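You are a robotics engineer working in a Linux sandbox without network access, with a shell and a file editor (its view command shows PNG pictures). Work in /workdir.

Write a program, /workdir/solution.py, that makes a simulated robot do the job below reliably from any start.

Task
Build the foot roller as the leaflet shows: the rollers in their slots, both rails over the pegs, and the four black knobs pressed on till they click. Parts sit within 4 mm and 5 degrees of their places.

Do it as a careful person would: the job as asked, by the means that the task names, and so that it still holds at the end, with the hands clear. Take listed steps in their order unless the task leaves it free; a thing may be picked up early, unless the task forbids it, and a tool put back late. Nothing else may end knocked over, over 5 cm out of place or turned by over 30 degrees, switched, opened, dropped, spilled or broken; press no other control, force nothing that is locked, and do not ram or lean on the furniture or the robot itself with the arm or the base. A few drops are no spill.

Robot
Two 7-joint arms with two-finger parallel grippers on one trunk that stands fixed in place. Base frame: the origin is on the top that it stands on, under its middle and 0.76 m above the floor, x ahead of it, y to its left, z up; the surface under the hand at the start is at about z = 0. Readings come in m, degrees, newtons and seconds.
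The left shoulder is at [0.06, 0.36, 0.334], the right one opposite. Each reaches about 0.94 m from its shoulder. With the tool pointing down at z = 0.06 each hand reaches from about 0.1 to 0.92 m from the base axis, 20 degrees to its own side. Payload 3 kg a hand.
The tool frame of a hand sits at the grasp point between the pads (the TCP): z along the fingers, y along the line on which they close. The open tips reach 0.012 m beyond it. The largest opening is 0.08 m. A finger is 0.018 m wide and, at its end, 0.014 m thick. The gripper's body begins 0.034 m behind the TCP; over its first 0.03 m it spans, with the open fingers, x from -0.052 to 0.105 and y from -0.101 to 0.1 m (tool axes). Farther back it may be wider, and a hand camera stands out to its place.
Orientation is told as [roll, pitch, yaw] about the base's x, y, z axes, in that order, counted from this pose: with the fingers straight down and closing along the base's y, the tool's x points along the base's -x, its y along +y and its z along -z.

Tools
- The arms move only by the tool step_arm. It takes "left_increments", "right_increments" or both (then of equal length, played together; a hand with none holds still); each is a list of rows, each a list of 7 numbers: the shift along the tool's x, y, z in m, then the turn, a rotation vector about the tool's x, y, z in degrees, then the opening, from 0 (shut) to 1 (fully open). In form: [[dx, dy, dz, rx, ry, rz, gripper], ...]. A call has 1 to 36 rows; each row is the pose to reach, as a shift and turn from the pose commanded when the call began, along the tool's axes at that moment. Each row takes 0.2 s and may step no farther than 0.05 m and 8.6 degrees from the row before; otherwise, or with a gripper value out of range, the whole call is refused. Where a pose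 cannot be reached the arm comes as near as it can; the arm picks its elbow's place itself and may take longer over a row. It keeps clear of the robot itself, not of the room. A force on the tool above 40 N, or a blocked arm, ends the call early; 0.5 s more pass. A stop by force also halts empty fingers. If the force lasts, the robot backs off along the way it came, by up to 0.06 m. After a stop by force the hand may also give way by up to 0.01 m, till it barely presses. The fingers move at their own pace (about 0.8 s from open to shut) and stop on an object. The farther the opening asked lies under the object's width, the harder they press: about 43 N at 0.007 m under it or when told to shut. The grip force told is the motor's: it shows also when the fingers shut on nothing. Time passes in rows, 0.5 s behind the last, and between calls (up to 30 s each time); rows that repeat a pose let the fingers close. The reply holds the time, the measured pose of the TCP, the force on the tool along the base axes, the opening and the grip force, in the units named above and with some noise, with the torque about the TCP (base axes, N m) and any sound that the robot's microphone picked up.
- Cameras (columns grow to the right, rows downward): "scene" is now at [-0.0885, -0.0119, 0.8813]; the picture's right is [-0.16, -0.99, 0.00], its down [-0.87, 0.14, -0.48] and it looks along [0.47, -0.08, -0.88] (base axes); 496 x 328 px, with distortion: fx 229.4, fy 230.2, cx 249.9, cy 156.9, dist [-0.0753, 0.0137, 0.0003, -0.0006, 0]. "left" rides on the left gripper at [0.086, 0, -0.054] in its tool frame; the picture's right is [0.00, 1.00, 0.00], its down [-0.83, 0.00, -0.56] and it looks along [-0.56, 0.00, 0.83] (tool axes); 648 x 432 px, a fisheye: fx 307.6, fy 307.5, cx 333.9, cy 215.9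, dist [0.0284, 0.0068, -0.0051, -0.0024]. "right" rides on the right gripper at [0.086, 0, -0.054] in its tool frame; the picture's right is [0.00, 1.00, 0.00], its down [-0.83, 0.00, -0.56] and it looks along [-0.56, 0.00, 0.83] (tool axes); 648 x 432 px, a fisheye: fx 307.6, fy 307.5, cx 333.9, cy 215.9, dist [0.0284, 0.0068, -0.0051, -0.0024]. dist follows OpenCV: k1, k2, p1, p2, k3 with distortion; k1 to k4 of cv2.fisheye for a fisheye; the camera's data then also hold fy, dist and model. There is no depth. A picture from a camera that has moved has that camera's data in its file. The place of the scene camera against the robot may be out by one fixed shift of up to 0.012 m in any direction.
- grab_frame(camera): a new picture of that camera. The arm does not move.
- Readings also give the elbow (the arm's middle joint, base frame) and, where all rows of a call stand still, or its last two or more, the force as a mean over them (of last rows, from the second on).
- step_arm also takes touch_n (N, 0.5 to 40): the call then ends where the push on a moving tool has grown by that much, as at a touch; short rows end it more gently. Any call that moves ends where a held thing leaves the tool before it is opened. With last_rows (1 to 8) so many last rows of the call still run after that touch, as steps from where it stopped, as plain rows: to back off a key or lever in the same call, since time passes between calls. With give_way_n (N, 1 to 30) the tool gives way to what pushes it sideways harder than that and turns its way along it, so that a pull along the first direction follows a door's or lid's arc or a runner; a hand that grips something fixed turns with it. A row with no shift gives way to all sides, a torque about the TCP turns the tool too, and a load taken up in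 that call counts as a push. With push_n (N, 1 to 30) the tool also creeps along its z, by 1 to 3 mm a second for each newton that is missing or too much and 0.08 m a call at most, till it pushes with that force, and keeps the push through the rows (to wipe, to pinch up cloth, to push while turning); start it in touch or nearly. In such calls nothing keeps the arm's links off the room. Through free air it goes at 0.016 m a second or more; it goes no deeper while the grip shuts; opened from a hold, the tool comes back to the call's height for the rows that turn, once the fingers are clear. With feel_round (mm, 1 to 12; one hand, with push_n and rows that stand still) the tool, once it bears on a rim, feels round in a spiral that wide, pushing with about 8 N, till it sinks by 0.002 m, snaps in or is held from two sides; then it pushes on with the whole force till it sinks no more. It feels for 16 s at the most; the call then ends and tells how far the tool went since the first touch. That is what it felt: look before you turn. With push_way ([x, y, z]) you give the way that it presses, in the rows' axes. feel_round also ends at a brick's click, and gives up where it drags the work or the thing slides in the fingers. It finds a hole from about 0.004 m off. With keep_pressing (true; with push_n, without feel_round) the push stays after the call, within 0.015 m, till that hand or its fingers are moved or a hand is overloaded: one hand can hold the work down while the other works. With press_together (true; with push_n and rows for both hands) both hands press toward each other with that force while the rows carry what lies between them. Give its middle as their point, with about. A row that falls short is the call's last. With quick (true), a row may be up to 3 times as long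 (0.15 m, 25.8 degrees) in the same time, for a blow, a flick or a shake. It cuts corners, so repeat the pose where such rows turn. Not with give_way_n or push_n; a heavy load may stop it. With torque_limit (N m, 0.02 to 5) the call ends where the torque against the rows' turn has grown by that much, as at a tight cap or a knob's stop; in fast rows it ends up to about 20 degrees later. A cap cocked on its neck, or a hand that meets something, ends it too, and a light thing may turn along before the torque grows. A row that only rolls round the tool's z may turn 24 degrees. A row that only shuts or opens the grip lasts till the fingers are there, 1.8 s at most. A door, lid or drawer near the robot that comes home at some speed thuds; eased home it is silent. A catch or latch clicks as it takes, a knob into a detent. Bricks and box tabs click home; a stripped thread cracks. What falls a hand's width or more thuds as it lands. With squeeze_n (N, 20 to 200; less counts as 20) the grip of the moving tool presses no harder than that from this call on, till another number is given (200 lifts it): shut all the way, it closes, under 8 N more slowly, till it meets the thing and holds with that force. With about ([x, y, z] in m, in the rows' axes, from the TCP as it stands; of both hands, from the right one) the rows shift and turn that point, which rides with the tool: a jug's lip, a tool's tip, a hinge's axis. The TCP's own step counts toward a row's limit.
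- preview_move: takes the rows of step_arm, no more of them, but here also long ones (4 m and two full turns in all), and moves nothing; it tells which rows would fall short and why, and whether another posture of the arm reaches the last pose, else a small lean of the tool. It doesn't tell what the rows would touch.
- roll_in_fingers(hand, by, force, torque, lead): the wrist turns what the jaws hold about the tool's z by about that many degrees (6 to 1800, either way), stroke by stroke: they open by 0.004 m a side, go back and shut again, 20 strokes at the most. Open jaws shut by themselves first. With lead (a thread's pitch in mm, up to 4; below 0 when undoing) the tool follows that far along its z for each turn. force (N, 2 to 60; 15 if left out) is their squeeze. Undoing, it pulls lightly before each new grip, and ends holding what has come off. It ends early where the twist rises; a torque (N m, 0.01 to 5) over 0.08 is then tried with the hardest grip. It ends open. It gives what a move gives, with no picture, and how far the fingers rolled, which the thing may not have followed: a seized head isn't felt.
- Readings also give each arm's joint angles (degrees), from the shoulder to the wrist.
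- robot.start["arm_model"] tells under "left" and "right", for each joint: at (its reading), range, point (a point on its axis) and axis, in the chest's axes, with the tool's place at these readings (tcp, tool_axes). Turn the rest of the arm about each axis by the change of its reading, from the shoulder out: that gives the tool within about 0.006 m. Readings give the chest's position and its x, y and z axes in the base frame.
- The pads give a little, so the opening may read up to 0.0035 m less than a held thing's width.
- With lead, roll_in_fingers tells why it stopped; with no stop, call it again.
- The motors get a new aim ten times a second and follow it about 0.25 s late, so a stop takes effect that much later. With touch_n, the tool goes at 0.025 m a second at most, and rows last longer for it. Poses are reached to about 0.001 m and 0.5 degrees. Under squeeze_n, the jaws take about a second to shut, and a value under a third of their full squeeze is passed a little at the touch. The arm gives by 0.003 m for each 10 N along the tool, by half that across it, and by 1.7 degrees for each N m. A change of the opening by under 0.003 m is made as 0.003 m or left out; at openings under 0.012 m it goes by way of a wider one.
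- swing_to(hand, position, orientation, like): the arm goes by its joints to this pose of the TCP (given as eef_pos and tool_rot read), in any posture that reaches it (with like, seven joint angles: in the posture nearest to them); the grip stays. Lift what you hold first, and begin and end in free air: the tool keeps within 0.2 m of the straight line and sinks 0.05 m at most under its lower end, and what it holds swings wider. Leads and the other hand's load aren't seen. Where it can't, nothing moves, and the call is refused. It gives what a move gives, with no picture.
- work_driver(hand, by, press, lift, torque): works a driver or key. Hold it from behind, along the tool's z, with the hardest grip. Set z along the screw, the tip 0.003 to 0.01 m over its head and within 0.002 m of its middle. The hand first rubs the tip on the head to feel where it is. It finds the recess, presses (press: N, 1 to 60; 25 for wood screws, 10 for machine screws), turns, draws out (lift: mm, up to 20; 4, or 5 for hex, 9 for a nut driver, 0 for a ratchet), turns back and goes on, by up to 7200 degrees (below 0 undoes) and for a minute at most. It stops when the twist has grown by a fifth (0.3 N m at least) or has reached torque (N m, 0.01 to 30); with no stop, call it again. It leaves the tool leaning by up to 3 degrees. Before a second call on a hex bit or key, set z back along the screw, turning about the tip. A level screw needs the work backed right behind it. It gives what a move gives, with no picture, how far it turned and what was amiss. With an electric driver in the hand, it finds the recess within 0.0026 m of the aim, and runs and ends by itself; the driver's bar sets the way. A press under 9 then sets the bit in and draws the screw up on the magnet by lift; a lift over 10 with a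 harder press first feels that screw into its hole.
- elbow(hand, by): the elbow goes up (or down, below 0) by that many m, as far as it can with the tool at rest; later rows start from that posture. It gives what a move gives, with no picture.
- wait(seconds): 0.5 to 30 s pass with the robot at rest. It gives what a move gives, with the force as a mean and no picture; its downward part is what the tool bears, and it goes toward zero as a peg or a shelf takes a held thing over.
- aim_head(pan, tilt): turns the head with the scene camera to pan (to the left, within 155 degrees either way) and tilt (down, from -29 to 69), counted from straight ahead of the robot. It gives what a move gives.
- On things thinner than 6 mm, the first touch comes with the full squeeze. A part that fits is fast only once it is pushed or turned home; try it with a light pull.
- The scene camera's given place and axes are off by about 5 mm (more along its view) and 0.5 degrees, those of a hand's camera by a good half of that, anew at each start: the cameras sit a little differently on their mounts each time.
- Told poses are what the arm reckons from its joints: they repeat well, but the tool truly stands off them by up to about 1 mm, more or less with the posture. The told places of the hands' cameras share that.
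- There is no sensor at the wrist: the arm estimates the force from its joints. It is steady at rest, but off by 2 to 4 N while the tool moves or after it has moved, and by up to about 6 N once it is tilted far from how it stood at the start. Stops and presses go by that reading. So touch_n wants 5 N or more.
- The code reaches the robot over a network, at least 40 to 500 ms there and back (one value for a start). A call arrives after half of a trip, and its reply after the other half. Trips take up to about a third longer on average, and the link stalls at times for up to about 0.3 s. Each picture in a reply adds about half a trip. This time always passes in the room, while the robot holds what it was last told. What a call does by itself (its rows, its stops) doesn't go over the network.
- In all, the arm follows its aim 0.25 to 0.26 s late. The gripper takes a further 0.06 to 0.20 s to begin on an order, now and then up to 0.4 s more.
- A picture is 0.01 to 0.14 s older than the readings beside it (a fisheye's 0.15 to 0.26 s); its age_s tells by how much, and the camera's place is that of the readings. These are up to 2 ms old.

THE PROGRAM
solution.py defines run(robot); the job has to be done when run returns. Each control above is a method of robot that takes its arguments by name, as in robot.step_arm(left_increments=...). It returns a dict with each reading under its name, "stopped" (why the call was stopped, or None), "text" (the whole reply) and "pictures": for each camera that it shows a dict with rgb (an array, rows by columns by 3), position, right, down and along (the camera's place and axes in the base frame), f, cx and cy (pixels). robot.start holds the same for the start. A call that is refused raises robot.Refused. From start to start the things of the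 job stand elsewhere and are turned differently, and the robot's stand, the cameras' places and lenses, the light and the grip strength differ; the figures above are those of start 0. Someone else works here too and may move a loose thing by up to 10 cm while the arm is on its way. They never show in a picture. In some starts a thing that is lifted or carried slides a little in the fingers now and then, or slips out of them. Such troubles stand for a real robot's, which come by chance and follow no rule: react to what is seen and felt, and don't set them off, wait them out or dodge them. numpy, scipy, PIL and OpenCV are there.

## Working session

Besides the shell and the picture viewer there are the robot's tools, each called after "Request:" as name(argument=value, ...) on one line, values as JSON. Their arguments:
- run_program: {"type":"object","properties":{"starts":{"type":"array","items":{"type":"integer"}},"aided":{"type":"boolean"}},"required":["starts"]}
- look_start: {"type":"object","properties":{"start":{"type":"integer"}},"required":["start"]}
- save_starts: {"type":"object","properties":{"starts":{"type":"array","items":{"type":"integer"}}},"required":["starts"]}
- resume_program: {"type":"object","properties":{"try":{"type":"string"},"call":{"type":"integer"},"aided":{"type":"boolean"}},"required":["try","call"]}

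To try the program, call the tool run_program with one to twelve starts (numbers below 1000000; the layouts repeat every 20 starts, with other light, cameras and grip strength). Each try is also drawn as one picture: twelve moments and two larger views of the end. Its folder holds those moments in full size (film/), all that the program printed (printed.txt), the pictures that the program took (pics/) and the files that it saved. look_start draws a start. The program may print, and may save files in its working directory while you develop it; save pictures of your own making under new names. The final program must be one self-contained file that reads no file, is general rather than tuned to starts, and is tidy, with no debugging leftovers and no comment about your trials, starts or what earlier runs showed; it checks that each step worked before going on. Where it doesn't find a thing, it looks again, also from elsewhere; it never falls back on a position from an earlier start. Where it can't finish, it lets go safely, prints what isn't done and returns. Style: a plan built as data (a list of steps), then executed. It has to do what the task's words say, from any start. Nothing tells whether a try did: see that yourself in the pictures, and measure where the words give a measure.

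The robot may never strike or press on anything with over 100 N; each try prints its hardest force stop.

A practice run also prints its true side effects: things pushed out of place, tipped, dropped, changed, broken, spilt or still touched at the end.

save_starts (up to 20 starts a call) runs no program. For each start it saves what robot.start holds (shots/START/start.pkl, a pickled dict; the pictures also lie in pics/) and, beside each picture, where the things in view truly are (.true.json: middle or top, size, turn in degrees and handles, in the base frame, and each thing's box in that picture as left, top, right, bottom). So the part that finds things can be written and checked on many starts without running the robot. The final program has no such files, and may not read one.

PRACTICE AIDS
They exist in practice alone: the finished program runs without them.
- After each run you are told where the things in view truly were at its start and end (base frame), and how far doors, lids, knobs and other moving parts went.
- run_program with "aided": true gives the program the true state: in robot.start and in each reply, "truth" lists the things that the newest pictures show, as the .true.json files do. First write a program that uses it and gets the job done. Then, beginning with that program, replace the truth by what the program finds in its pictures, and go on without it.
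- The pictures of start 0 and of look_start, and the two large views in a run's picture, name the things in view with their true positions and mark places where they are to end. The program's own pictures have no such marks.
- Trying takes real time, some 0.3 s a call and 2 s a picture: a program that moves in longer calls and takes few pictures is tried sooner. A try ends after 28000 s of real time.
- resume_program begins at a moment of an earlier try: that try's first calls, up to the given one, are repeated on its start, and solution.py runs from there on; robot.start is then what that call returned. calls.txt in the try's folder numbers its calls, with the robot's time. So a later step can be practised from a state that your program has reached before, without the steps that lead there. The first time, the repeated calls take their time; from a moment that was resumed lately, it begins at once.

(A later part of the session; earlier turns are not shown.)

View /tmp/m0.png

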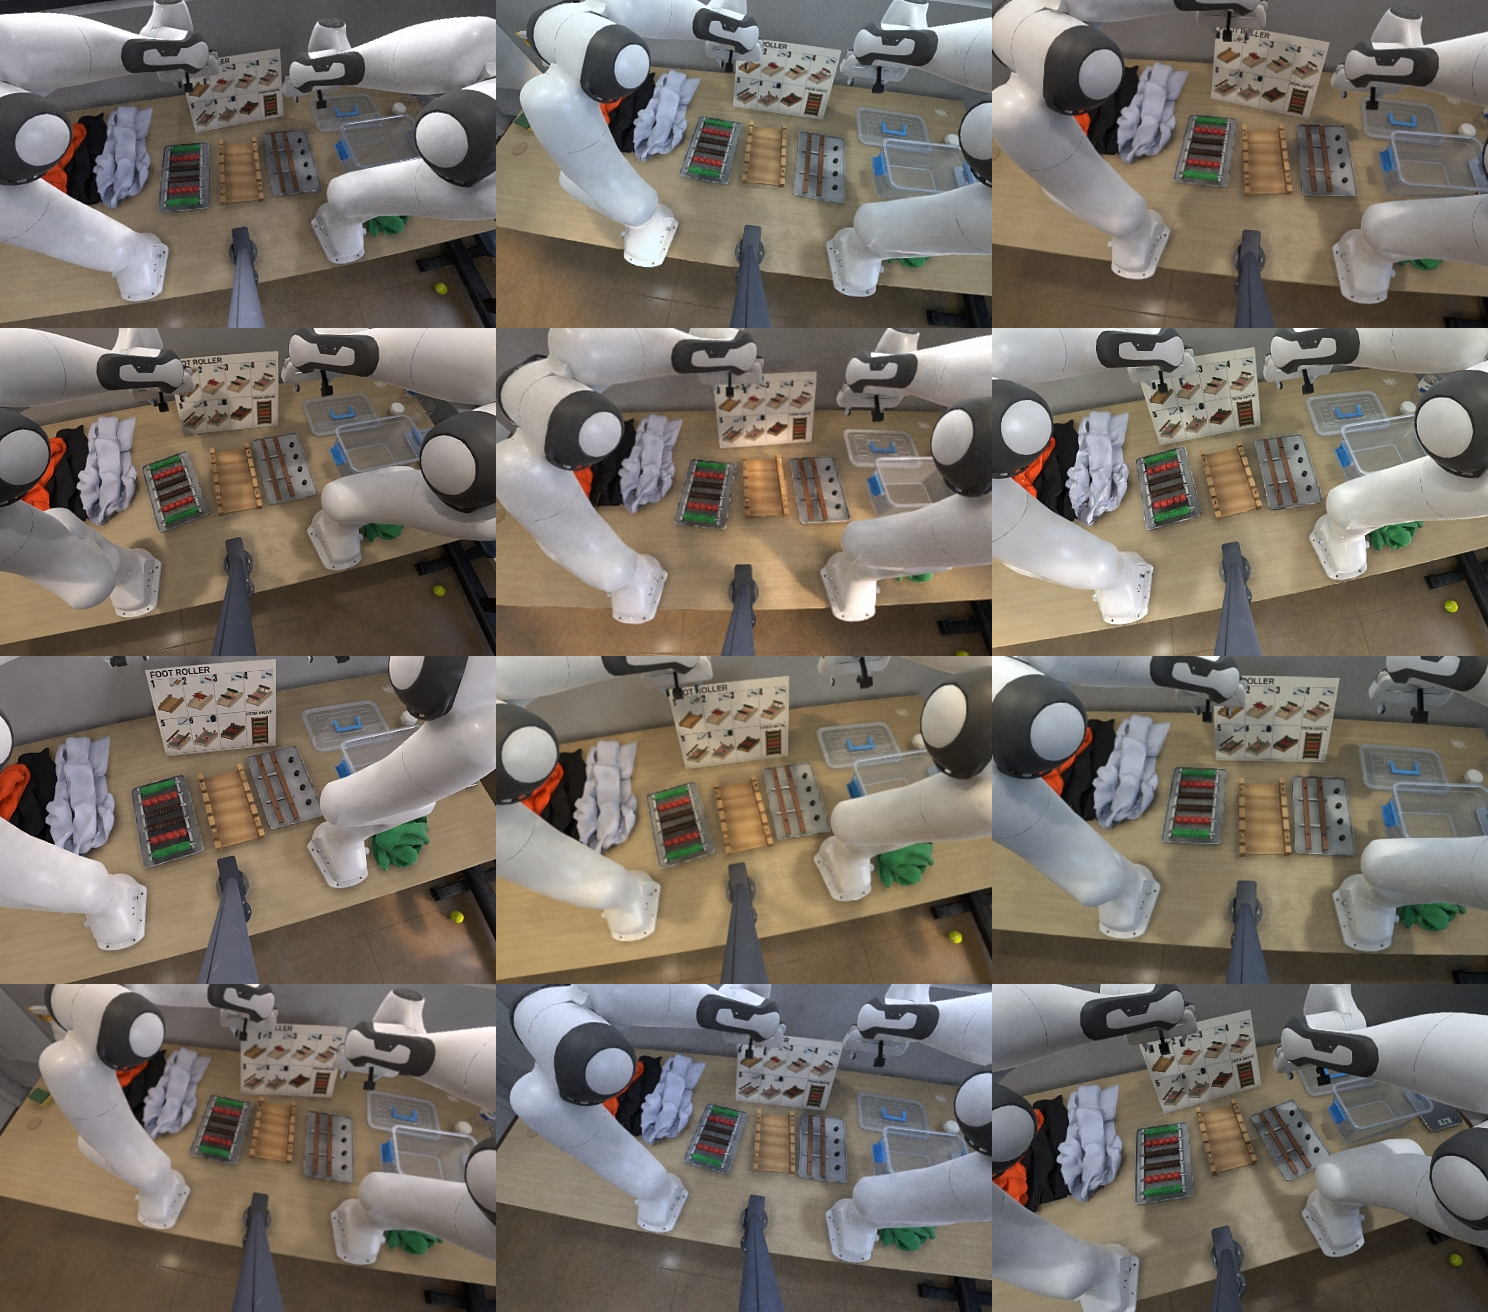

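```bash
cd /workdir; grep  '==\|rollers\|keeper' /tmp/t.txt | cut -c1-120; python3 -c "
from PIL import Image
W=Image.new('RGB',(648*3,432*3))
for i,s in enumerate([0,2,4,6,10,11,12,16,17]):
    W.paste(Image.open(f'/workdir/shots/{s}/pics/000_left.png').rotate(180),((i%3)*648,(i//3)*432))
W.save('/tmp/m2.png')
"
```

```text
== 0 [0.5526, 0.0908, 0.2948] [0.4533, -0.3145, 0.2533] [-9.5, 61.4] [0.0001, 0.0001, 0.334]
  rollers knob bead ribb ribb bead knob [0.223, 0.201, 0.021] [0.459, 0.183, 0.021] -4.0 [0.028, 0.028, 0.158]
   keeper rail [0.335, -0.251, 0.021] [0.018, 0.276, 0.01] -93.0 [0.016, 0.026]
   keeper rail [0.338, -0.197, 0.021] [0.018, 0.276, 0.01] -93.0 [0.016, 0.026]
== 1 [0.6219, 0.1401, 0.255] [0.5505, -0.3224, 0.2991] [7.1, 61.7] [-0.0, -0.0001, 0.3339]
  rollers knob bead ribb ribb bead knob [0.273, 0.213, 0.021] [0.509, 0.197, 0.021] -4.0 [0.028, 0.028, 0.158]
   keeper rail [0.372, -0.245, 0.021] [0.018, 0.276, 0.01] -94.0 [0.016, 0.026]
   keeper rail [0.375, -0.192, 0.021] [0.018, 0.276, 0.01] -94.0 [0.016, 0.026]
== 2 [0.6054, 0.1118, 0.3492] [0.4832, -0.2989, 0.2577] [6.1, 62.3] [-0.0001, -0.0001, 0.3339]
  rollers knob bead ribb ribb bead knob [0.267, 0.196, 0.021] [0.504, 0.193, 0.021] -1.0 [0.028, 0.028, 0.158]
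   keeper rail [0.383, -0.199, 0.021] [0.018, 0.276, 0.01] -86.0 [0.016, 0.026]
   keeper rail [0.387, -0.253, 0.021] [0.018, 0.276, 0.01] -86.0 [0.016, 0.026]
== 3 [0.5447, 0.1271, 0.2547] [0.4487, -0.3342, 0.3158] [-11.9, 65.7] [-0.0001, -0.0, 0.3341]
  rollers knob bead ribb ribb bead knob [0.215, 0.172, 0.021] [0.448, 0.217, 0.021] 11.0 [0.028, 0.028, 0.158]
   keeper rail [0.34, -0.25, 0.021] [0.018, 0.276, 0.01] -90.0 [0.016, 0.026]
   keeper rail [0.34, -0.196, 0.021] [0.018, 0.276, 0.01] -90.0 [0.016, 0.026]
== 4 [0.6014, 0.0337, 0.3258] [0.5367, -0.4136, 0.2884] [-0.3, 60.4] [0.0002, -0.0002, 0.3342]
  rollers knob bead ribb ribb bead knob [0.263, 0.163, 0.021] [0.497, 0.132, 0.021] -7.0 [0.028, 0.028, 0.158]
   keeper rail [0.392, -0.252, 0.021] [0.018, 0.276, 0.01] -88.0 [0.016, 0.026]
   keeper rail [0.394, -0.306, 0.021] [0.018, 0.276, 0.01] -88.0 [0.016, 0.026]
== 5 [0.585, 0.1136, 0.2637] [0.4836, -0.2825, 0.2852] [-10.6, 65.1] [0.0, -0.0, 0.334]
  rollers knob bead ribb ribb bead knob [0.229, 0.183, 0.021] [0.464, 0.211, 0.021] 7.0 [0.028, 0.028, 0.158]
   keeper rail [0.328, -0.255, 0.021] [0.018, 0.276, 0.01] -91.0 [0.016, 0.026]
   keeper rail [0.329, -0.201, 0.021] [0.018, 0.276, 0.01] -91.0 [0.016, 0.026]
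== 6 [0.6217, 0.136, 0.3573] [0.5511, -0.4294, 0.3091] [-14.4, 67.5] [-0.0001, -0.0001, 0.334]
  rollers knob bead ribb ribb bead knob [0.16, 0.165, 0.021] [0.397, 0.178, 0.021] 3.0 [0.028, 0.028, 0.158]
   keeper rail [0.299, -0.202, 0.021] [0.018, 0.276, 0.01] -88.0 [0.016, 0.026]
   keeper rail [0.301, -0.256, 0.021] [0.018, 0.276, 0.01] -88.0 [0.016, 0.026]
== 7 [0.5818, 0.0802, 0.3165] [0.5187, -0.4222, 0.3328] [-10.0, 66.7] [-0.0001, 0.0, 0.334]
  rollers knob bead ribb ribb bead knob [0.161, 0.169, 0.021] [0.395, 0.202, 0.021] 8.0 [0.028, 0.028, 0.158]
   keeper rail [0.298, -0.253, 0.021] [0.018, 0.276, 0.01] -91.0 [0.016, 0.026]
   keeper rail [0.298, -0.199, 0.021] [0.018, 0.276, 0.01] -91.0 [0.016, 0.026]
== 8 [0.5459, 0.1244, 0.2565] [0.5046, -0.3979, 0.3339] [2.4, 64.0] [0.0, 0.0, 0.3339]
  rollers knob bead ribb ribb bead knob [0.239, 0.189, 0.021] [0.475, 0.19, 0.021] 0.0 [0.028, 0.028, 0.158]
   keeper rail [0.34, -0.25, 0.021] [0.018, 0.276, 0.01] -90.0 [0.016, 0.026]
   keeper rail [0.34, -0.196, 0.021] [0.018, 0.276, 0.01] -90.0 [0.016, 0.026]
== 9 [0.6203, 0.1365, 0.2656] [0.4631, -0.2607, 0.288] [9.9, 64.3] [-0.0002, 0.0, 0.3342]
  rollers knob bead ribb ribb bead knob [0.227, 0.208, 0.021] [0.464, 0.192, 0.021] -4.0 [0.028, 0.028, 0.158]
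   keeper rail [0.34, -0.25, 0.021] [0.018, 0.276, 0.01] -90.0 [0.016, 0.026]
   keeper rail [0.34, -0.196, 0.021] [0.018, 0.276, 0.01] -90.0 [0.016, 0.026]
== 10 [0.5345, 0.0823, 0.3021] [0.5692, -0.3246, 0.3017] [8.3, 64.6] [-0.0001, -0.0001, 0.334]
  rollers knob bead ribb ribb bead knob [0.205, 0.217, 0.021] [0.439, 0.186, 0.021] -7.0 [0.028, 0.028, 0.158]
   keeper rail [0.34, -0.25, 0.021] [0.018, 0.276, 0.01] -90.0 [0.016, 0.026]
   keeper rail [0.34, -0.196, 0.021] [0.018, 0.276, 0.01] -90.0 [0.016, 0.026]
== 11 [0.5809, 0.032, 0.3301] [0.3987, -0.3457, 0.2965] [-15.0, 61.3] [-0.0001, -0.0, 0.3341]
  rollers knob bead ribb ribb bead knob [0.256, 0.159, 0.021] [0.492, 0.137, 0.021] -6.0 [0.028, 0.028, 0.158]
   keeper rail [0.336, -0.271, 0.021] [0.018, 0.276, 0.01] -80.0 [0.016, 0.026]
   keeper rail [0.345, -0.324, 0.021] [0.018, 0.276, 0.01] -80.0 [0.016, 0.026]
== 12 [0.5352, 0.0964, 0.3482] [0.5549, -0.392, 0.2848] [-10.4, 64.3] [-0.0001, 0.0, 0.334]
  rollers knob bead ribb ribb bead knob [0.232, 0.21, 0.021] [0.468, 0.21, 0.021] 0.0 [0.028, 0.028, 0.158]
   keeper rail [0.34, -0.25, 0.021] [0.018, 0.276, 0.01] -90.0 [0.016, 0.026]
   keeper rail [0.34, -0.196, 0.021] [0.018, 0.276, 0.01] -90.0 [0.016, 0.026]
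== 13 [0.546, 0.123, 0.2679] [0.5081, -0.3178, 0.2763] [0.1, 63.3] [0.0, 0.0, 0.334]
  rollers knob bead ribb ribb bead knob [0.223, 0.187, 0.021] [0.458, 0.165, 0.021] -5.0 [0.028, 0.028, 0.158]
   keeper rail [0.325, -0.199, 0.021] [0.018, 0.276, 0.01] -87.0 [0.016, 0.026]
   keeper rail [0.327, -0.253, 0.021] [0.018, 0.276, 0.01] -87.0 [0.016, 0.026]
== 14 [0.5912, 0.1057, 0.2591] [0.4612, -0.2906, 0.3223] [-12.1, 66.4] [-0.0001, -0.0, 0.3337]
  rollers knob bead ribb ribb bead knob [0.183, 0.163, 0.021] [0.42, 0.172, 0.021] 2.0 [0.028, 0.028, 0.158]
   keeper rail [0.295, -0.201, 0.021] [0.018, 0.276, 0.01] -87.0 [0.016, 0.026]
   keeper rail [0.297, -0.255, 0.021] [0.018, 0.276, 0.01] -87.0 [0.016, 0.026]
== 15 [0.6818, 0.1431, 0.3093] [0.5017, -0.3086, 0.3025] [-2.5, 61.9] [-0.0, -0.0001, 0.334]
  rollers knob bead ribb ribb bead knob [0.274, 0.165, 0.021] [0.511, 0.161, 0.021] -1.0 [0.028, 0.028, 0.158]
   keeper rail [0.35, -0.24, 0.021] [0.018, 0.276, 0.01] -86.0 [0.016, 0.026]
   keeper rail [0.354, -0.294, 0.021] [0.018, 0.276, 0.01] -86.0 [0.016, 0.026]
== 16 [0.4851, -0.0006, 0.2988] [0.4454, -0.5092, 0.3576] [-5.5, 64.9] [0.0001, -0.0001, 0.3339]
  rollers knob bead ribb ribb bead knob [0.217, 0.107, 0.021] [0.453, 0.125, 0.021] 4.0 [0.028, 0.028, 0.158]
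   keeper rail [0.34, -0.35, 0.021] [0.018, 0.276, 0.01] -90.0 [0.016, 0.026]
   keeper rail [0.34, -0.296, 0.021] [0.018, 0.276, 0.01] -90.0 [0.016, 0.026]
== 17 [0.5561, 0.0647, 0.2974] [0.4803, -0.4695, 0.2768] [-16.0, 62.8] [-0.0001, 0.0, 0.3341]
  rollers knob bead ribb ribb bead knob [0.263, 0.131, 0.021] [0.499, 0.128, 0.021] -1.0 [0.028, 0.028, 0.158]
   keeper rail [0.345, -0.304, 0.021] [0.018, 0.276, 0.01] -93.0 [0.016, 0.026]
   keeper rail [0.348, -0.25, 0.021] [0.018, 0.276, 0.01] -93.0 [0.016, 0.026]
== 18 [0.6151, 0.1096, 0.3479] [0.4881, -0.2743, 0.2576] [-10.4, 63.9] [-0.0, -0.0, 0.3339]
  rollers knob bead ribb ribb bead knob [0.229, 0.189, 0.021] [0.464, 0.213, 0.021] 6.0 [0.028, 0.028, 0.158]
   keeper rail [0.353, -0.197, 0.021] [0.018, 0.276, 0.01] -90.0 [0.016, 0.026]
   keeper rail [0.354, -0.251, 0.021] [0.018, 0.276, 0.01] -90.0 [0.016, 0.026]
== 19 [0.5862, 0.1924, 0.3255] [0.5502, -0.2884, 0.3568] [-5.9, 61.1] [0.0001, -0.0003, 0.334]
  rollers knob bead ribb ribb bead knob [0.272, 0.18, 0.021] [0.509, 0.17, 0.021] -2.0 [0.028, 0.028, 0.158]
   keeper rail [0.371, -0.191, 0.021] [0.018, 0.276, 0.01] -87.0 [0.016, 0.026]
   keeper rail [0.374, -0.245, 0.021] [0.018, 0.276, 0.01] -87.0 [0.016, 0.026]
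```

View /tmp/m2.png

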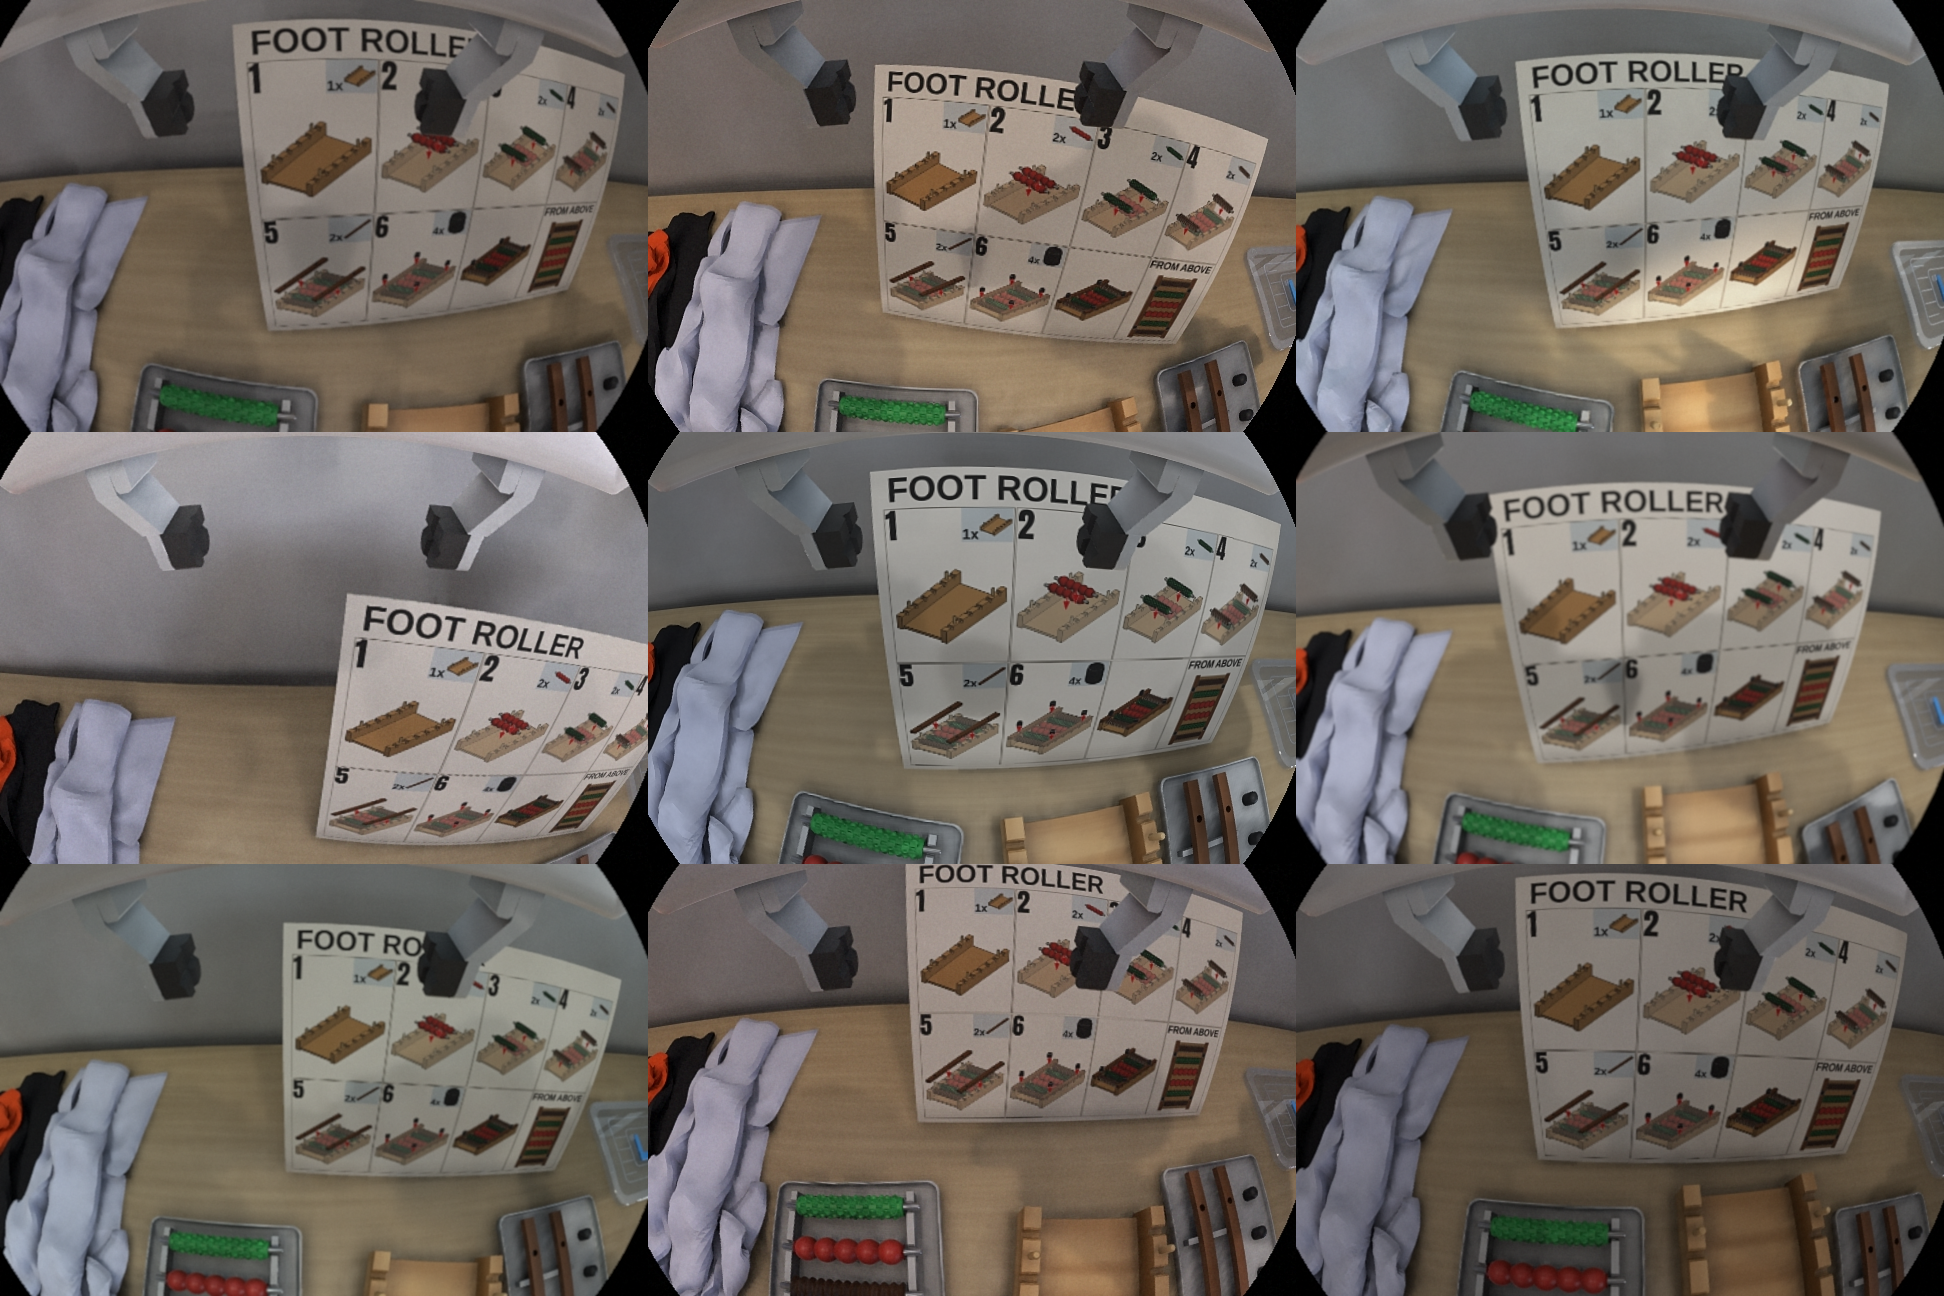

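```bash
mkdir -p /workdir/dev; cd /workdir; cat > dev/base.py <<'EOF'
import numpy as np, pickle, json
from scipy.spatial.transform import Rotation as Rot
R0=np.diag([-1.,1.,-1.])
def rpy2R(r): return Rot.from_euler('xyz',r,degrees=True).as_matrix()@R0
class Bot:
    def __init__(s,robot):
        s.r=robot; s.last=robot.start; s.g={h:min(1,robot.start[h+'_opening']/0.08) for h in('left','right')}; s.n=0
    def pose(s,h): return np.array(s.last[h+'_eef_pos']), rpy2R(s.last[h+'_tool_rot'])
    def rows(s,h,p,rpy,g=None,step=0.04,hold=0):
        p0,Ra=s.pose(h); Rb=rpy2R(rpy)
        d=Ra.T@(np.array(p)-p0); rv=Rot.from_matrix(Ra.T@Rb).as_rotvec(degrees=True)
        n=int(max(1,np.ceil(np.linalg.norm(d)/step),np.ceil(np.linalg.norm(rv)/8)))
        if g is not None: s.g[h]=g/0.08
        return [[*map(float,d*min(1,k/n)),*map(float,rv*min(1,k/n)),float(s.g[h])] for k in range(1,n+1+hold)]
    def move(s,h,p,rpy,g=None,step=0.04,hold=0,**kw):
        s.last=s.r.step_arm(**{h+'_increments':s.rows(h,p,rpy,g,step,hold)},**kw)
        s.show(h,p); return s.last
    def show(s,h,p=None):
        L=s.last
        print(h,'t',L['t'],'want',None if p is None else np.round(p,4),'got',L[h+'_eef_pos'],L[h+'_tool_rot'],'F',L[h+'_wrist_force'],'T',L[h+'_wrist_torque'],'op',L[h+'_opening'],L[h+'_grip_force'],'J',L[h+'_joint angles'],'stop',L['stopped'],list(L.get('pictures',{})))
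    def snap(s,c,name):
        r=s.r.grab_frame(camera=c)
        pickle.dump({k:v for k,v in r.items()},open(f'{name}.pkl','wb')); return r
def things(r,name): 
    T=r['truth']
    if isinstance(T,dict): T=T['things']
    return [t for t in T if t['name']==name]
EOF
cat dev/base.py > solution.py; cat >> solution.py <<'EOF'
def run(robot):
    b=Bot(robot)
    print(robot.start['truth'])
    for h in ('left','right'):
        p,_=b.pose(h); b.move(h,[p[0],p[1],0.36],[0,0,0])
    print(b.last['text']); print(b.last.keys())
    b.move('right',[0.3,-0.3,0.3],[0,0,0])
    b.move('left',[0.35,0.1,0.36],[0,0,0])
    b.move('left',[0.45,-0.06,0.25],[0,-35,0],hold=2); r=b.snap('left','leaf1'); print(r['text'],r.keys())
    b.move('left',[0.35,-0.035,0.2],[0,0,0],hold=2); b.snap('left','f0')
    b.move('left',[0.28,-0.035,0.15],[0,0,0],hold=2); b.snap('left','f1')
    b.move('left',[0.322,-0.035,0.15],[0,0,-94],hold=2); b.snap('left','f2')
    b.move('left',[0.322,-0.035,0.10],[0,0,-94],hold=2); b.snap('left','f3')
    b.move('left',[0.322,0.03,0.10],[0,0,-94],hold=2); b.snap('left','f4')
    b.move('left',[0.24,0.03,0.10],[0,0,-94],hold=2); b.snap('left','f5')
    b.move('left',[0.40,0.03,0.10],[0,0,-94],hold=2); b.snap('left','f6')
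    b.move('left',[0.34,0.19,0.15],[0,0,-94],hold=2); b.snap('left','t0')
    b.move('left',[0.34,0.22,0.08],[0,0,-94],hold=2); b.snap('left','t1')
    b.move('left',[0.34,0.3,0.2],[0,0,-94],hold=2); b.snap('left','t2')
    b.move('right',[0.3,-0.254,0.15],[0,0,0],hold=2); b.snap('right','r0')
    b.move('right',[0.3,-0.254,0.07],[0,0,0],hold=2); b.snap('right','r1')
    b.move('right',[0.335,-0.254,0.15],[0,0,90],hold=2); b.snap('right','r2')
    b.move('right',[0.335,-0.22,0.08],[0,0,90],hold=2); b.snap('right','r3')
    b.snap('scene','s1')
EOF
```

```text
(no output)
```

Request:
run_program(starts=[0], aided=true)

```text
start 0: the program ran to its end; ended at 47 s after 35 calls; force stops 0; side effects: none; picture: runs/003_start0/film.png
truly, at the start (base frame, m): foot roller frame middle [0.322, -0.035, 0.034], turned -94.0 degrees; ribbed roller middle [0.316, 0.194, 0.021], turned -4.0 degrees; knobbly roller middle [0.223, 0.201, 0.021], turned -4.0 degrees; beaded roller middle [0.27, 0.197, 0.021], turned -4.0 degrees; beaded roller middle [0.41, 0.187, 0.021], turned -4.0 degrees; knobbly roller middle [0.459, 0.183, 0.021], turned 176.0 degrees; ribbed roller middle [0.365, 0.19, 0.021], turned 176.0 degrees; keeper rail middle [0.338, -0.197, 0.021], turned -93.0 degrees; keeper rail middle [0.335, -0.251, 0.021], turned -93.0 degrees; press knob middle [0.242, -0.309, 0.014], turned -93.0 degrees; press knob middle [0.302, -0.313, 0.014], turned -93.0 degrees; press knob middle [0.361, -0.316, 0.014], turned -93.0 degrees; press knob middle [0.421, -0.319, 0.014], turned -93.0 degrees; table box left latch middle [0.287, -0.427, 0.119], turned to 148.0 degrees (shut 0.0, open 150.0); foot roller leaflet middle [0.657, -0.065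, 0.133], turned -86.0 degrees; right foot roller parts tray middle [0.335, -0.254, 0.008], turned -93.0 degrees
truly, at the end (base frame, m): foot roller frame middle [0.322, -0.035, 0.034], turned -94.0 degrees; ribbed roller middle [0.316, 0.194, 0.021], turned -4.0 degrees; knobbly roller middle [0.223, 0.201, 0.021], turned -4.0 degrees; beaded roller middle [0.27, 0.197, 0.021], turned -4.0 degrees; beaded roller middle [0.41, 0.187, 0.021], turned -4.0 degrees; knobbly roller middle [0.459, 0.183, 0.021], turned 176.0 degrees; ribbed roller middle [0.365, 0.19, 0.021], turned 176.0 degrees; keeper rail middle [0.338, -0.197, 0.021], turned -93.0 degrees; keeper rail middle [0.335, -0.251, 0.021], turned -93.0 degrees; press knob middle [0.242, -0.309, 0.014], turned -93.0 degrees; press knob middle [0.302, -0.313, 0.014], turned -93.0 degrees; press knob middle [0.361, -0.316, 0.014], turned -93.0 degrees; press knob middle [0.421, -0.319, 0.014], turned -93.0 degrees; right foot roller parts tray middle [0.335, -0.254, 0.008], turned -93.0 degrees; table box left latch middle [0.287, -0.427, 0.119], turned to 148.0 degrees (shut 0.0, open 150.0); left foot roller parts tray middle [0.341, 0.192, 0.013], turned -94.0 degrees
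truly, parts that move: table box left latch turns from 0 (shut) to 150 (open) degrees: 148 at the start, 148 to 148 on the way, 148 at the end
, 1.9, 0.7] T [-0.06, -0.01, 0.03] op 0.08 0.0 J [19.5, 3.6, 40.8, 146.6, -4.7, 30.7, 64.1] stop None []
left t 18.1 want [ 0.322 -0.035  0.15 ] got [0.3224, -0.0346, 0.1499] [-0.1, -0.2, -93.7] F [-1.0, 0.5, -0.2] T [-0.09, -0.18, -0.06] op 0.08 0.1 J [10.4, 8.2, 44.8, 142.4, -10.6, 32.0, -29.8] stop None []
left t 20.1 want [ 0.322 -0.035  0.1  ] got [0.3217, -0.0349, 0.0998] [-0.1, -0.1, -94.1] F [-0.9, 0.0, 0.5] T [0.05, -0.09, 0.05] op 0.08 0.1 J [15.5, 17.2, 37.6, 141.7, -23.5, 26.4, -20.9] stop None []
left t 22.2 want [0.322 0.03  0.1  ] got [0.3223, 0.0299, 0.1001] [0.0, 0.3, -94.1] F [-0.4, 1.0, -0.8] T [0.06, -0.01, 0.09] op 0.08 0.0 J [7.8, 9.8, 40.5, 151.6, -17.8, 22.1, -29.7] stop None []
left t 24.5 want [0.24 0.03 0.1 ] got [0.24, 0.0302, 0.1001] [0.0, -0.2, -94.0] F [-0.6, 1.3, 0.7] T [-0.06, -0.09, 0.03] op 0.08 0.1 J [10.7, 2.6, 49.1, 160.5, -6.1, 17.6, -28.3] stop None []
left t 27.1 want [0.4  0.03 0.1 ] got [0.4001, 0.0299, 0.1002] [0.0, -0.2, -94.0] F [-0.9, 2.4, 0.2] T [-0.14, -0.11, 0.07] op 0.08 0.1 J [6.1, 16.5, 35.0, 141.8, -21.4, 26.0, -34.6] stop None []
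left t 29.9 want [0.34 0.19 0.15] got [0.3395, 0.1892, 0.1504] [0.1, 0.2, -93.9] F [-0.9, -0.2, -0.5] T [0.1, -0.08, 0.11] op 0.08 0.0 J [2.8, -19.0, 34.6, 168.4, 21.7, 29.2, -77.2] stop None []
left t 31.9 want [0.34 0.22 0.08] got [0.3394, 0.2204, 0.0806] [0.1, 0.2, -93.9] F [-1.1, 0.9, 0.4] T [-0.04, -0.2, 0.02] op 0.08 0.1 J [-9.2, -1.3, 36.9, 171.1, 3.0, 9.9, -69.2] stop None []
left t 34.4 want [0.34 0.3  0.2 ] got [0.3398, 0.3004, 0.1987] [-0.1, 0.0, -94.1] F [-0.9, 0.8, -0.2] T [-0.11, -0.14, 0.1] op 0.08 0.1 J [-10.6, -39.1, 29.3, 173.2, 25.8, 45.2, -100.0] stop None []
right t 37.4 want [ 0.3   -0.254  0.15 ] got [0.2993, -0.2544, 0.1505] [-0.1, 0.1, 0.1] F [0.5, 1.5, 1.9] T [-0.28, -0.06, 0.05] op 0.08 0.1 J [-30.7, -75.5, 79.1, 173.6, 77.5, 76.8, -24.4] stop None []
right t 39.6 want [ 0.3   -0.254  0.07 ] got [0.3001, -0.2535, 0.07] [-0.1, 0.1, 0.1] F [1.3, -0.1, 0.4] T [-0.05, 0.1, 0.08] op 0.08 0.1 J [-39.8, -65.7, 100.2, 170.9, 95.9, 64.5, -30.0] stop None []
right t 43.6 want [ 0.335 -0.254  0.15 ] got [0.3348, -0.2545, 0.1502] [0.0, -0.2, 90.0] F [-1.0, 0.9, -0.3] T [-0.2, -0.07, 0.08] op 0.08 0.1 J [-40.4, -67.6, 79.8, 168.0, 75.5, 70.3, -117.9] stop None []
right t 45.6 want [ 0.335 -0.22   0.08 ] got [0.3346, -0.2196, 0.0797] [0.0, -0.2, 90.0] F [1.6, 0.9, 1.3] T [-0.08, 0.11, 0.0] op 0.08 0.1 J [-45.3, -64.6, 98.1, 163.8, 90.4, 63.5, -117.3] stop None []
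```

```bash
cd /workdir/runs/003_start0; ls . pics film; cut -c1-600 printed.txt | head -50; cat calls.txt | cut -c1-200 | head
```

```text
.:
calls.txt
f0.pkl
f1.pkl
f2.pkl
f3.pkl
f4.pkl
f5.pkl
f6.pkl
film
film.png
leaf1.pkl
pics
printed.txt
r0.pkl
r1.pkl
r2.pkl
r3.pkl
s1.pkl
solution.py
t0.pkl
t1.pkl
t2.pkl

film:
00_0s.png
01_7s.png
02_12s.png
03_12s.png
04_18s.png
05_24s.png
06_30s.png
07_37s.png
08_44s.png
09_44s.png
10_46s.png
11_47s.png

pics:
000_left.json
000_left.png
000_right.json
000_right.png
000_scene.json
000_scene.png
007_left.json
007_left.png
010_left.json
010_left.png
012_left.json
012_left.png
015_left.json
015_left.png
017_left.json
017_left.png
019_left.json
019_left.png
022_left.json
022_left.png
024_left.json
024_left.png
027_left.json
027_left.png
029_left.json
029_left.png
031_left.json
031_left.png
034_right.json
034_right.png
036_right.json
036_right.png
039_right.json
039_right.png
041_right.json
041_right.png
042_scene.json
042_scene.png
[{'name': 'foot roller frame', 'centre': [0.322, -0.035, 0.034], 'size': [0.162, 0.276, 0.067], 'yaw': -94.0, 'tilt': 0, 'foot_top_z': [0.0, 0.067]}, {'name': 'ribbed roller', 'centre': [0.316, 0.194, 0.021], 'size': [0.028, 0.028, 0.158], 'yaw': -4.0, 'tilt': 90, 'foot_top_z': [0.004, 0.038]}, {'name': 'knobbly roller', 'centre': [0.223, 0.201, 0.021], 'size': [0.028, 0.028, 0.158], 'yaw': -4.0, 'tilt': 90, 'foot_top_z': [0.004, 0.038]}, {'name': 'beaded roller', 'centre': [0.27, 0.197, 0.021], 'size': [0.028, 0.028, 0.158], 'yaw': -4.0, 'tilt': 90, 'foot_top_z': [0.004, 0.038]}, {'name': 'be
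left t 1.1 want [0.5526 0.0908 0.36  ] got [0.5522, 0.0914, 0.3602] [0.0, 0.0, -0.1] F [-1.2, -0.1, 0.3] T [-0.05, -0.1, 0.04] op 0.08 0.1 J [24.7, 1.1, 3.9, 113.0, -0.1, 65.9, 28.6] stop None []
right t 2.5 want [ 0.4533 -0.3145  0.36  ] got [0.4527, -0.3143, 0.36] [0.0, -0.1, -0.1] F [0.1, 2.1, -0.3] T [-0.3, -0.14, -0.09] op 0.08 0.0 J [1.9, -28.3, 4.2, 142.8, 2.2, 65.3, 4.8] stop None []
t: 2.5
left_eef_pos: [0.5524, 0.0911, 0.3599]
left_tool_rot: [0.0, 0.0, -0.1]
left_wrist_force: [-1.2, -0.1, 0.5]
left_wrist_torque: [-0.05, -0.13, 0.05]
left_opening: 0.08
left_grip_force: 0.1
left_joint angles: [24.7, 1.1, 3.9, 112.9, -0.1, 66.0, 28.6]
left_elbow: [0.1383, 0.3178, 0.6481]
right_eef_pos: [0.4527, -0.3143, 0.36]
right_tool_rot: [0.0, -0.1, -0.1]
right_wrist_force: [0.1, 2.1, -0.3]
right_wrist_torque: [-0.3, -0.14, -0.09]
right_opening: 0.08
right_grip_force: 0.0
right_joint angles: [1.9, -28.3, 4.2, 142.8, 2.2, 65.3, 4.8]
right_elbow: [-0.017, -0.3569, 0.6508]
right joints allow a turn about the tool's z of: [170.0, -270.0]
chest position: [0.0001, 0.0001, 0.334]
chest axes: [[1.0, 0.0, 0.0], [0.0, 1.0, 0.0], [0.0, 0.0, 1.0]]
head pan, tilt: [-9.5, 61.4]
dict_keys(['stopped', 'text', 't', 'left_eef_pos', 'left_tool_rot', 'left_wrist_force', 'left_wrist_torque', 'left_opening', 'left_grip_force', 'left_joint angles', 'left_elbow', 'right_eef_pos', 'right_tool_rot', 'right_wrist_force', 'right_wrist_torque', 'right_opening', 'right_grip_force', 'right_joint angles', 'right_elbow', "right joints allow a turn about the tool's z of", 'chest position', 'chest axes', 'head pan, tilt', 'truth', 'pictures'])
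right t 4.5 want [ 0.3 -0.3  0.3] got [0.3002, -0.3005, 0.3] [0.0, -0.1, -0.1] F [-1.0, 0.1, 1.1] T [0.02, -0.2, 0.06] op 0.08 0.2 J [7.1, -59.4, 6.9, 170.0, 6.3, 69.3, 8.4] stop None []
left t 6.5 want [0.35 0.1  0.36] got [0.3501, 0.0998, 0.3604] [0.0, -0.2, 0.0] F [-0.9, 0.0, 0.6] T [0.08, -0.07, 0.15] op 0.08 0.1 J [30.2, -29.9, 10.5, 143.6, 5.6, 65.8, 37.0] stop None []
left t 9.0 want [ 0.45 -0.06  0.25] got [0.4504, -0.0603, 0.25] [-0.4, -34.8, 0.5] F [-1.0, 2.3, 0.2] T [-0.07, -0.08, -0.17] op 0.08 0.1 J [17.7, 5.5, 32.9, 131.0, -58.3, 34.4, 97.0] stop None []
taken dict_keys(['stopped', 'text', 'taken', 'truth', 'pictures'])
left t 11.7 want [ 0.35  -0.035  0.2  ] got [0.3499, -0.0347, 0.1997] [0.5, -0.1, -0.2] F [-0.1, 1.1, 1.2] T [-0.06, -0.08, 0.08] op 0.08 0.0 J [15.6, 2.3, 38.2, 138.1, -2.8, 40.5, 55.6] stop None []
left t 13.9 want [ 0.28  -0.035  0.15 ] got [0.2796, -0.035, 0.1502] [0.0, 0.0, -0.2] F [0.3, 1.9, 0.7] T [-0.06, -0.01, 0.03] op 0.08 0.0 J [19.5, 3.6, 40.8, 146.6, -4.7, 30.7, 64.1] stop None []
left t 18.1 want [ 0.322 -0.035  0.15 ] got [0.3224, -0.0346, 0.1499] [-0.1, -0.2, -93.7] F [-1.0, 0.5, -0.2] T [-0.09, -0.18, -0.06] op 0.08 0.1 J [10.4, 8.2, 44.8, 142.4, -10.6, 32.0, -29.8] stop None []
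left t 20.1 want [ 0.322 -0.035  0.1  ] got [0.3217, -0.0349, 0.0998] [-0.1, -0.1, -94.1] F [-0.9, 0.0, 0.5] T [0.05, -0.09, 0.05] op 0.08 0.1 J [15.5, 17.2, 37.6, 141.7, -23.5, 26.4, -20.9] stop None []
left t 22.2 want [0.322 0.03  0.1  ] got [0.3223, 0.0299, 0.1001] [0.0, 0.3, -94.1] F [-0.4, 1.0, -0.8] T [0.06, -0.01, 0.09] op 0.08 0.0 J [7.8, 9.8, 40.5, 151.6, -17.8, 22.1, -29.7] stop None []
left t 24.5 want [0.24 0.03 0.1 ] got [0.24, 0.0302, 0.1001] [0.0, -0.2, -94.0] F [-0.6, 1.3, 0.7] T [-0.06, -0.09, 0.03] op 0.08 0.1 J [10.7, 2.6, 49.1, 160.5, -6.1, 17.6, -28.3] stop None []
left t 27.1 want [0.4  0.03 0.1 ] got [0.4001, 0.0299, 0.1002] [0.0, -0.2, -94.0] F [-0.9, 2.4, 0.2] T [-0.14, -0.11, 0.07] op 0.08 0.1 J [6.1, 16.5, 35.0, 141.8, -21.4, 26.0, -34.6] stop None []
left t 29.9 want [0.34 0.19 0.15] got [0.3395, 0.1892, 0.1504] [0.1, 0.2, -93.9] F [-0.9, -0.2, -0.5] T [0.1, -0.08, 0.11] op 0.08 0.0 J [2.8, -19.0, 34.6, 168.4, 21.7, 29.2, -77.2] stop None []
left t 31.9 want [0.34 0.22 0.08] got [0.3394, 0.2204, 0.0806] [0.1, 0.2, -93.9] F [-1.1, 0.9, 0.4] T [-0.04, -0.2, 0.02] op 0.08 0.1 J [-9.2, -1.3, 36.9, 171.1, 3.0, 9.9, -69.2] stop None []
left t 34.4 want [0.34 0.3  0.2 ] got [0.3398, 0.3004, 0.1987] [-0.1, 0.0, -94.1] F [-0.9, 0.8, -0.2] T [-0.11, -0.14, 0.1] op 0.08 0.1 J [-10.6, -39.1, 29.3, 173.2, 25.8, 45.2, -100.0] stop None []
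right t 37.4 want [ 0.3   -0.254  0.15 ] got [0.2993, -0.2544, 0.1505] [-0.1, 0.1, 0.1] F [0.5, 1.5, 1.9] T [-0.28, -0.06, 0.05] op 0.08 0.1 J [-30.7, -75.5, 79.1, 173.6, 77.5, 76.8, -24.4] stop None []
right t 39.6 want [ 0.3   -0.254  0.07 ] got [0.3001, -0.2535, 0.07] [-0.1, 0.1, 0.1] F [1.3, -0.1, 0.4] T [-0.05, 0.1, 0.08] op 0.08 0.1 J [-39.8, -65.7, 100.2, 170.9, 95.9, 64.5, -30.0] stop None []
right t 43.6 want [ 0.335 -0.254  0.15 ] got [0.3348, -0.2545, 0.1502] [0.0, -0.2, 90.0] F [-1.0, 0.9, -0.3] T [-0.2, -0.07, 0.08] op 0.08 0.1 J [-40.4, -67.6, 79.8, 168.0, 75.5, 70.3, -117.9] stop None []
right t 45.6 want [ 0.335 -0.22   0.08 ] got [0.3346, -0.2196, 0.0797] [0.0, -0.2, 90.0] F [1.6, 0.9, 1.3] T [-0.08, 0.11, 0.0] op 0.08 0.1 J [-45.3, -64.6, 98.1, 163.8, 90.4, 63.5, -117.3] stop None []
1 1.1 s step_arm
2 2.5 s step_arm
3 4.5 s step_arm
4 6.5 s step_arm
5 9.0 s step_arm
6 9.3 s grab_frame
7 11.7 s step_arm
8 12.0 s grab_frame
9 13.9 s step_arm
10 14.2 s grab_frame
```

View /workdir/runs/003_start0/film.png

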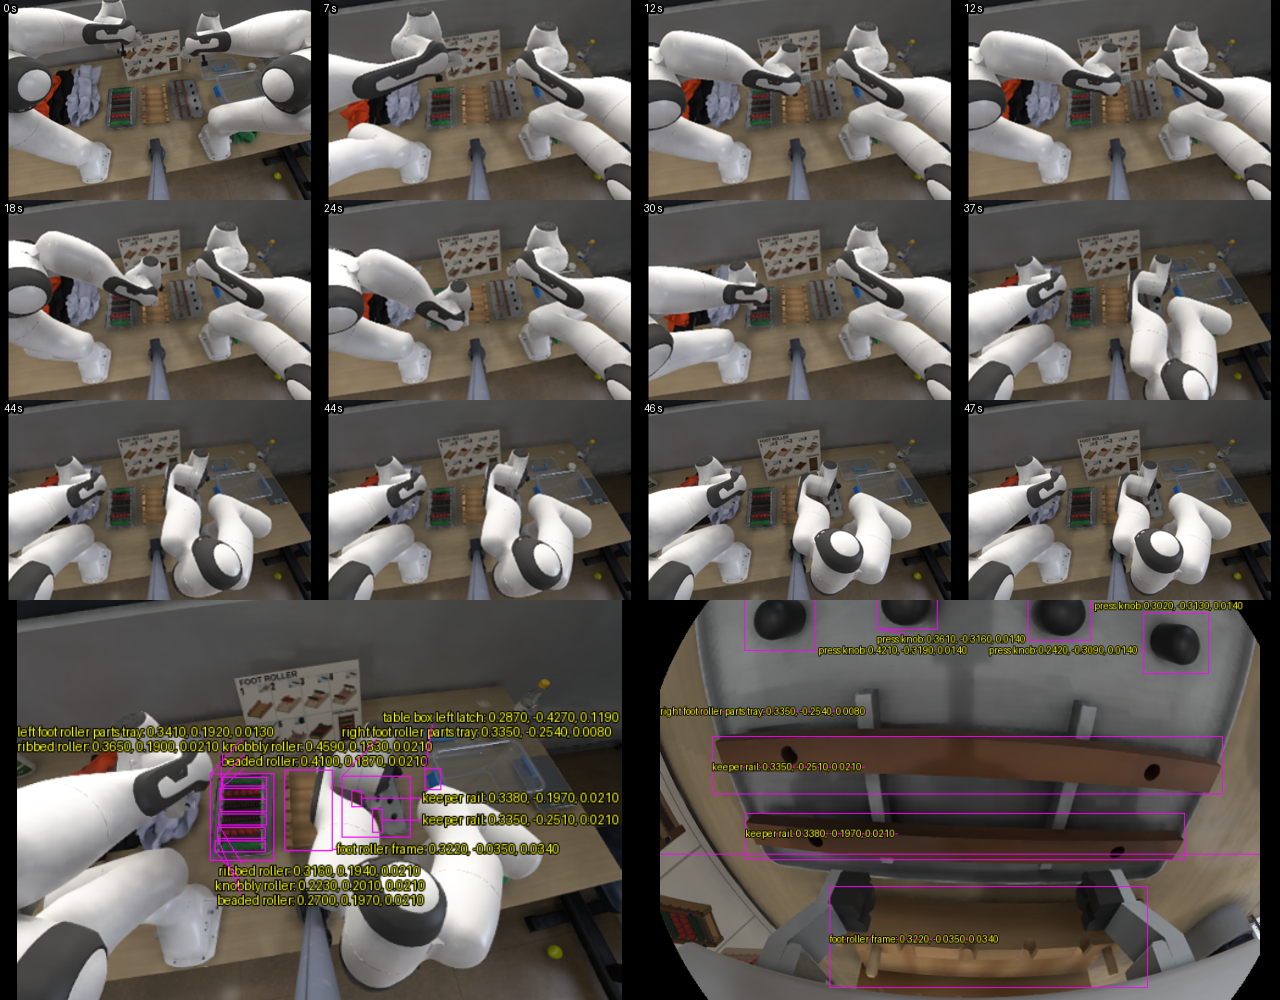

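```bash
cd /workdir/runs/003_start0; cat > /workdir/dev/mont.py <<'EOF'
import sys
from PIL import Image
def mont(files,out,cols=2,scale=1.5,rot=True):
    ims=[Image.open(f).convert('RGB') for f in files]
    w,h=int(648*scale),int(432*scale)
    W=Image.new('RGB',(w*min(cols,len(ims)),h*((len(ims)+cols-1)//cols)))
    for i,im in enumerate(ims):
        if rot: im=im.rotate(180)
        W.paste(im.resize((w,h),Image.LANCZOS),((i%cols)*w,(i//cols)*h))
    W.save(out)
if __name__=='__main__':
    mont(sys.argv[4:],sys.argv[1],int(sys.argv[2]),float(sys.argv[3]))
EOF
cd pics; python3 /workdir/dev/mont.py /tmp/a.png 2 1.5 007_left.png 010_left.png 012_left.png 015_left.png; python3 /workdir/dev/mont.py /tmp/b.png 2 1.5 017_left.png 019_left.png 022_left.png 024_left.png;  python3 /workdir/dev/mont.py /tmp/c.png 2 1.5 027_left.png 029_left.png 034_right.png 036_right.png
```

```text
(no output)
```

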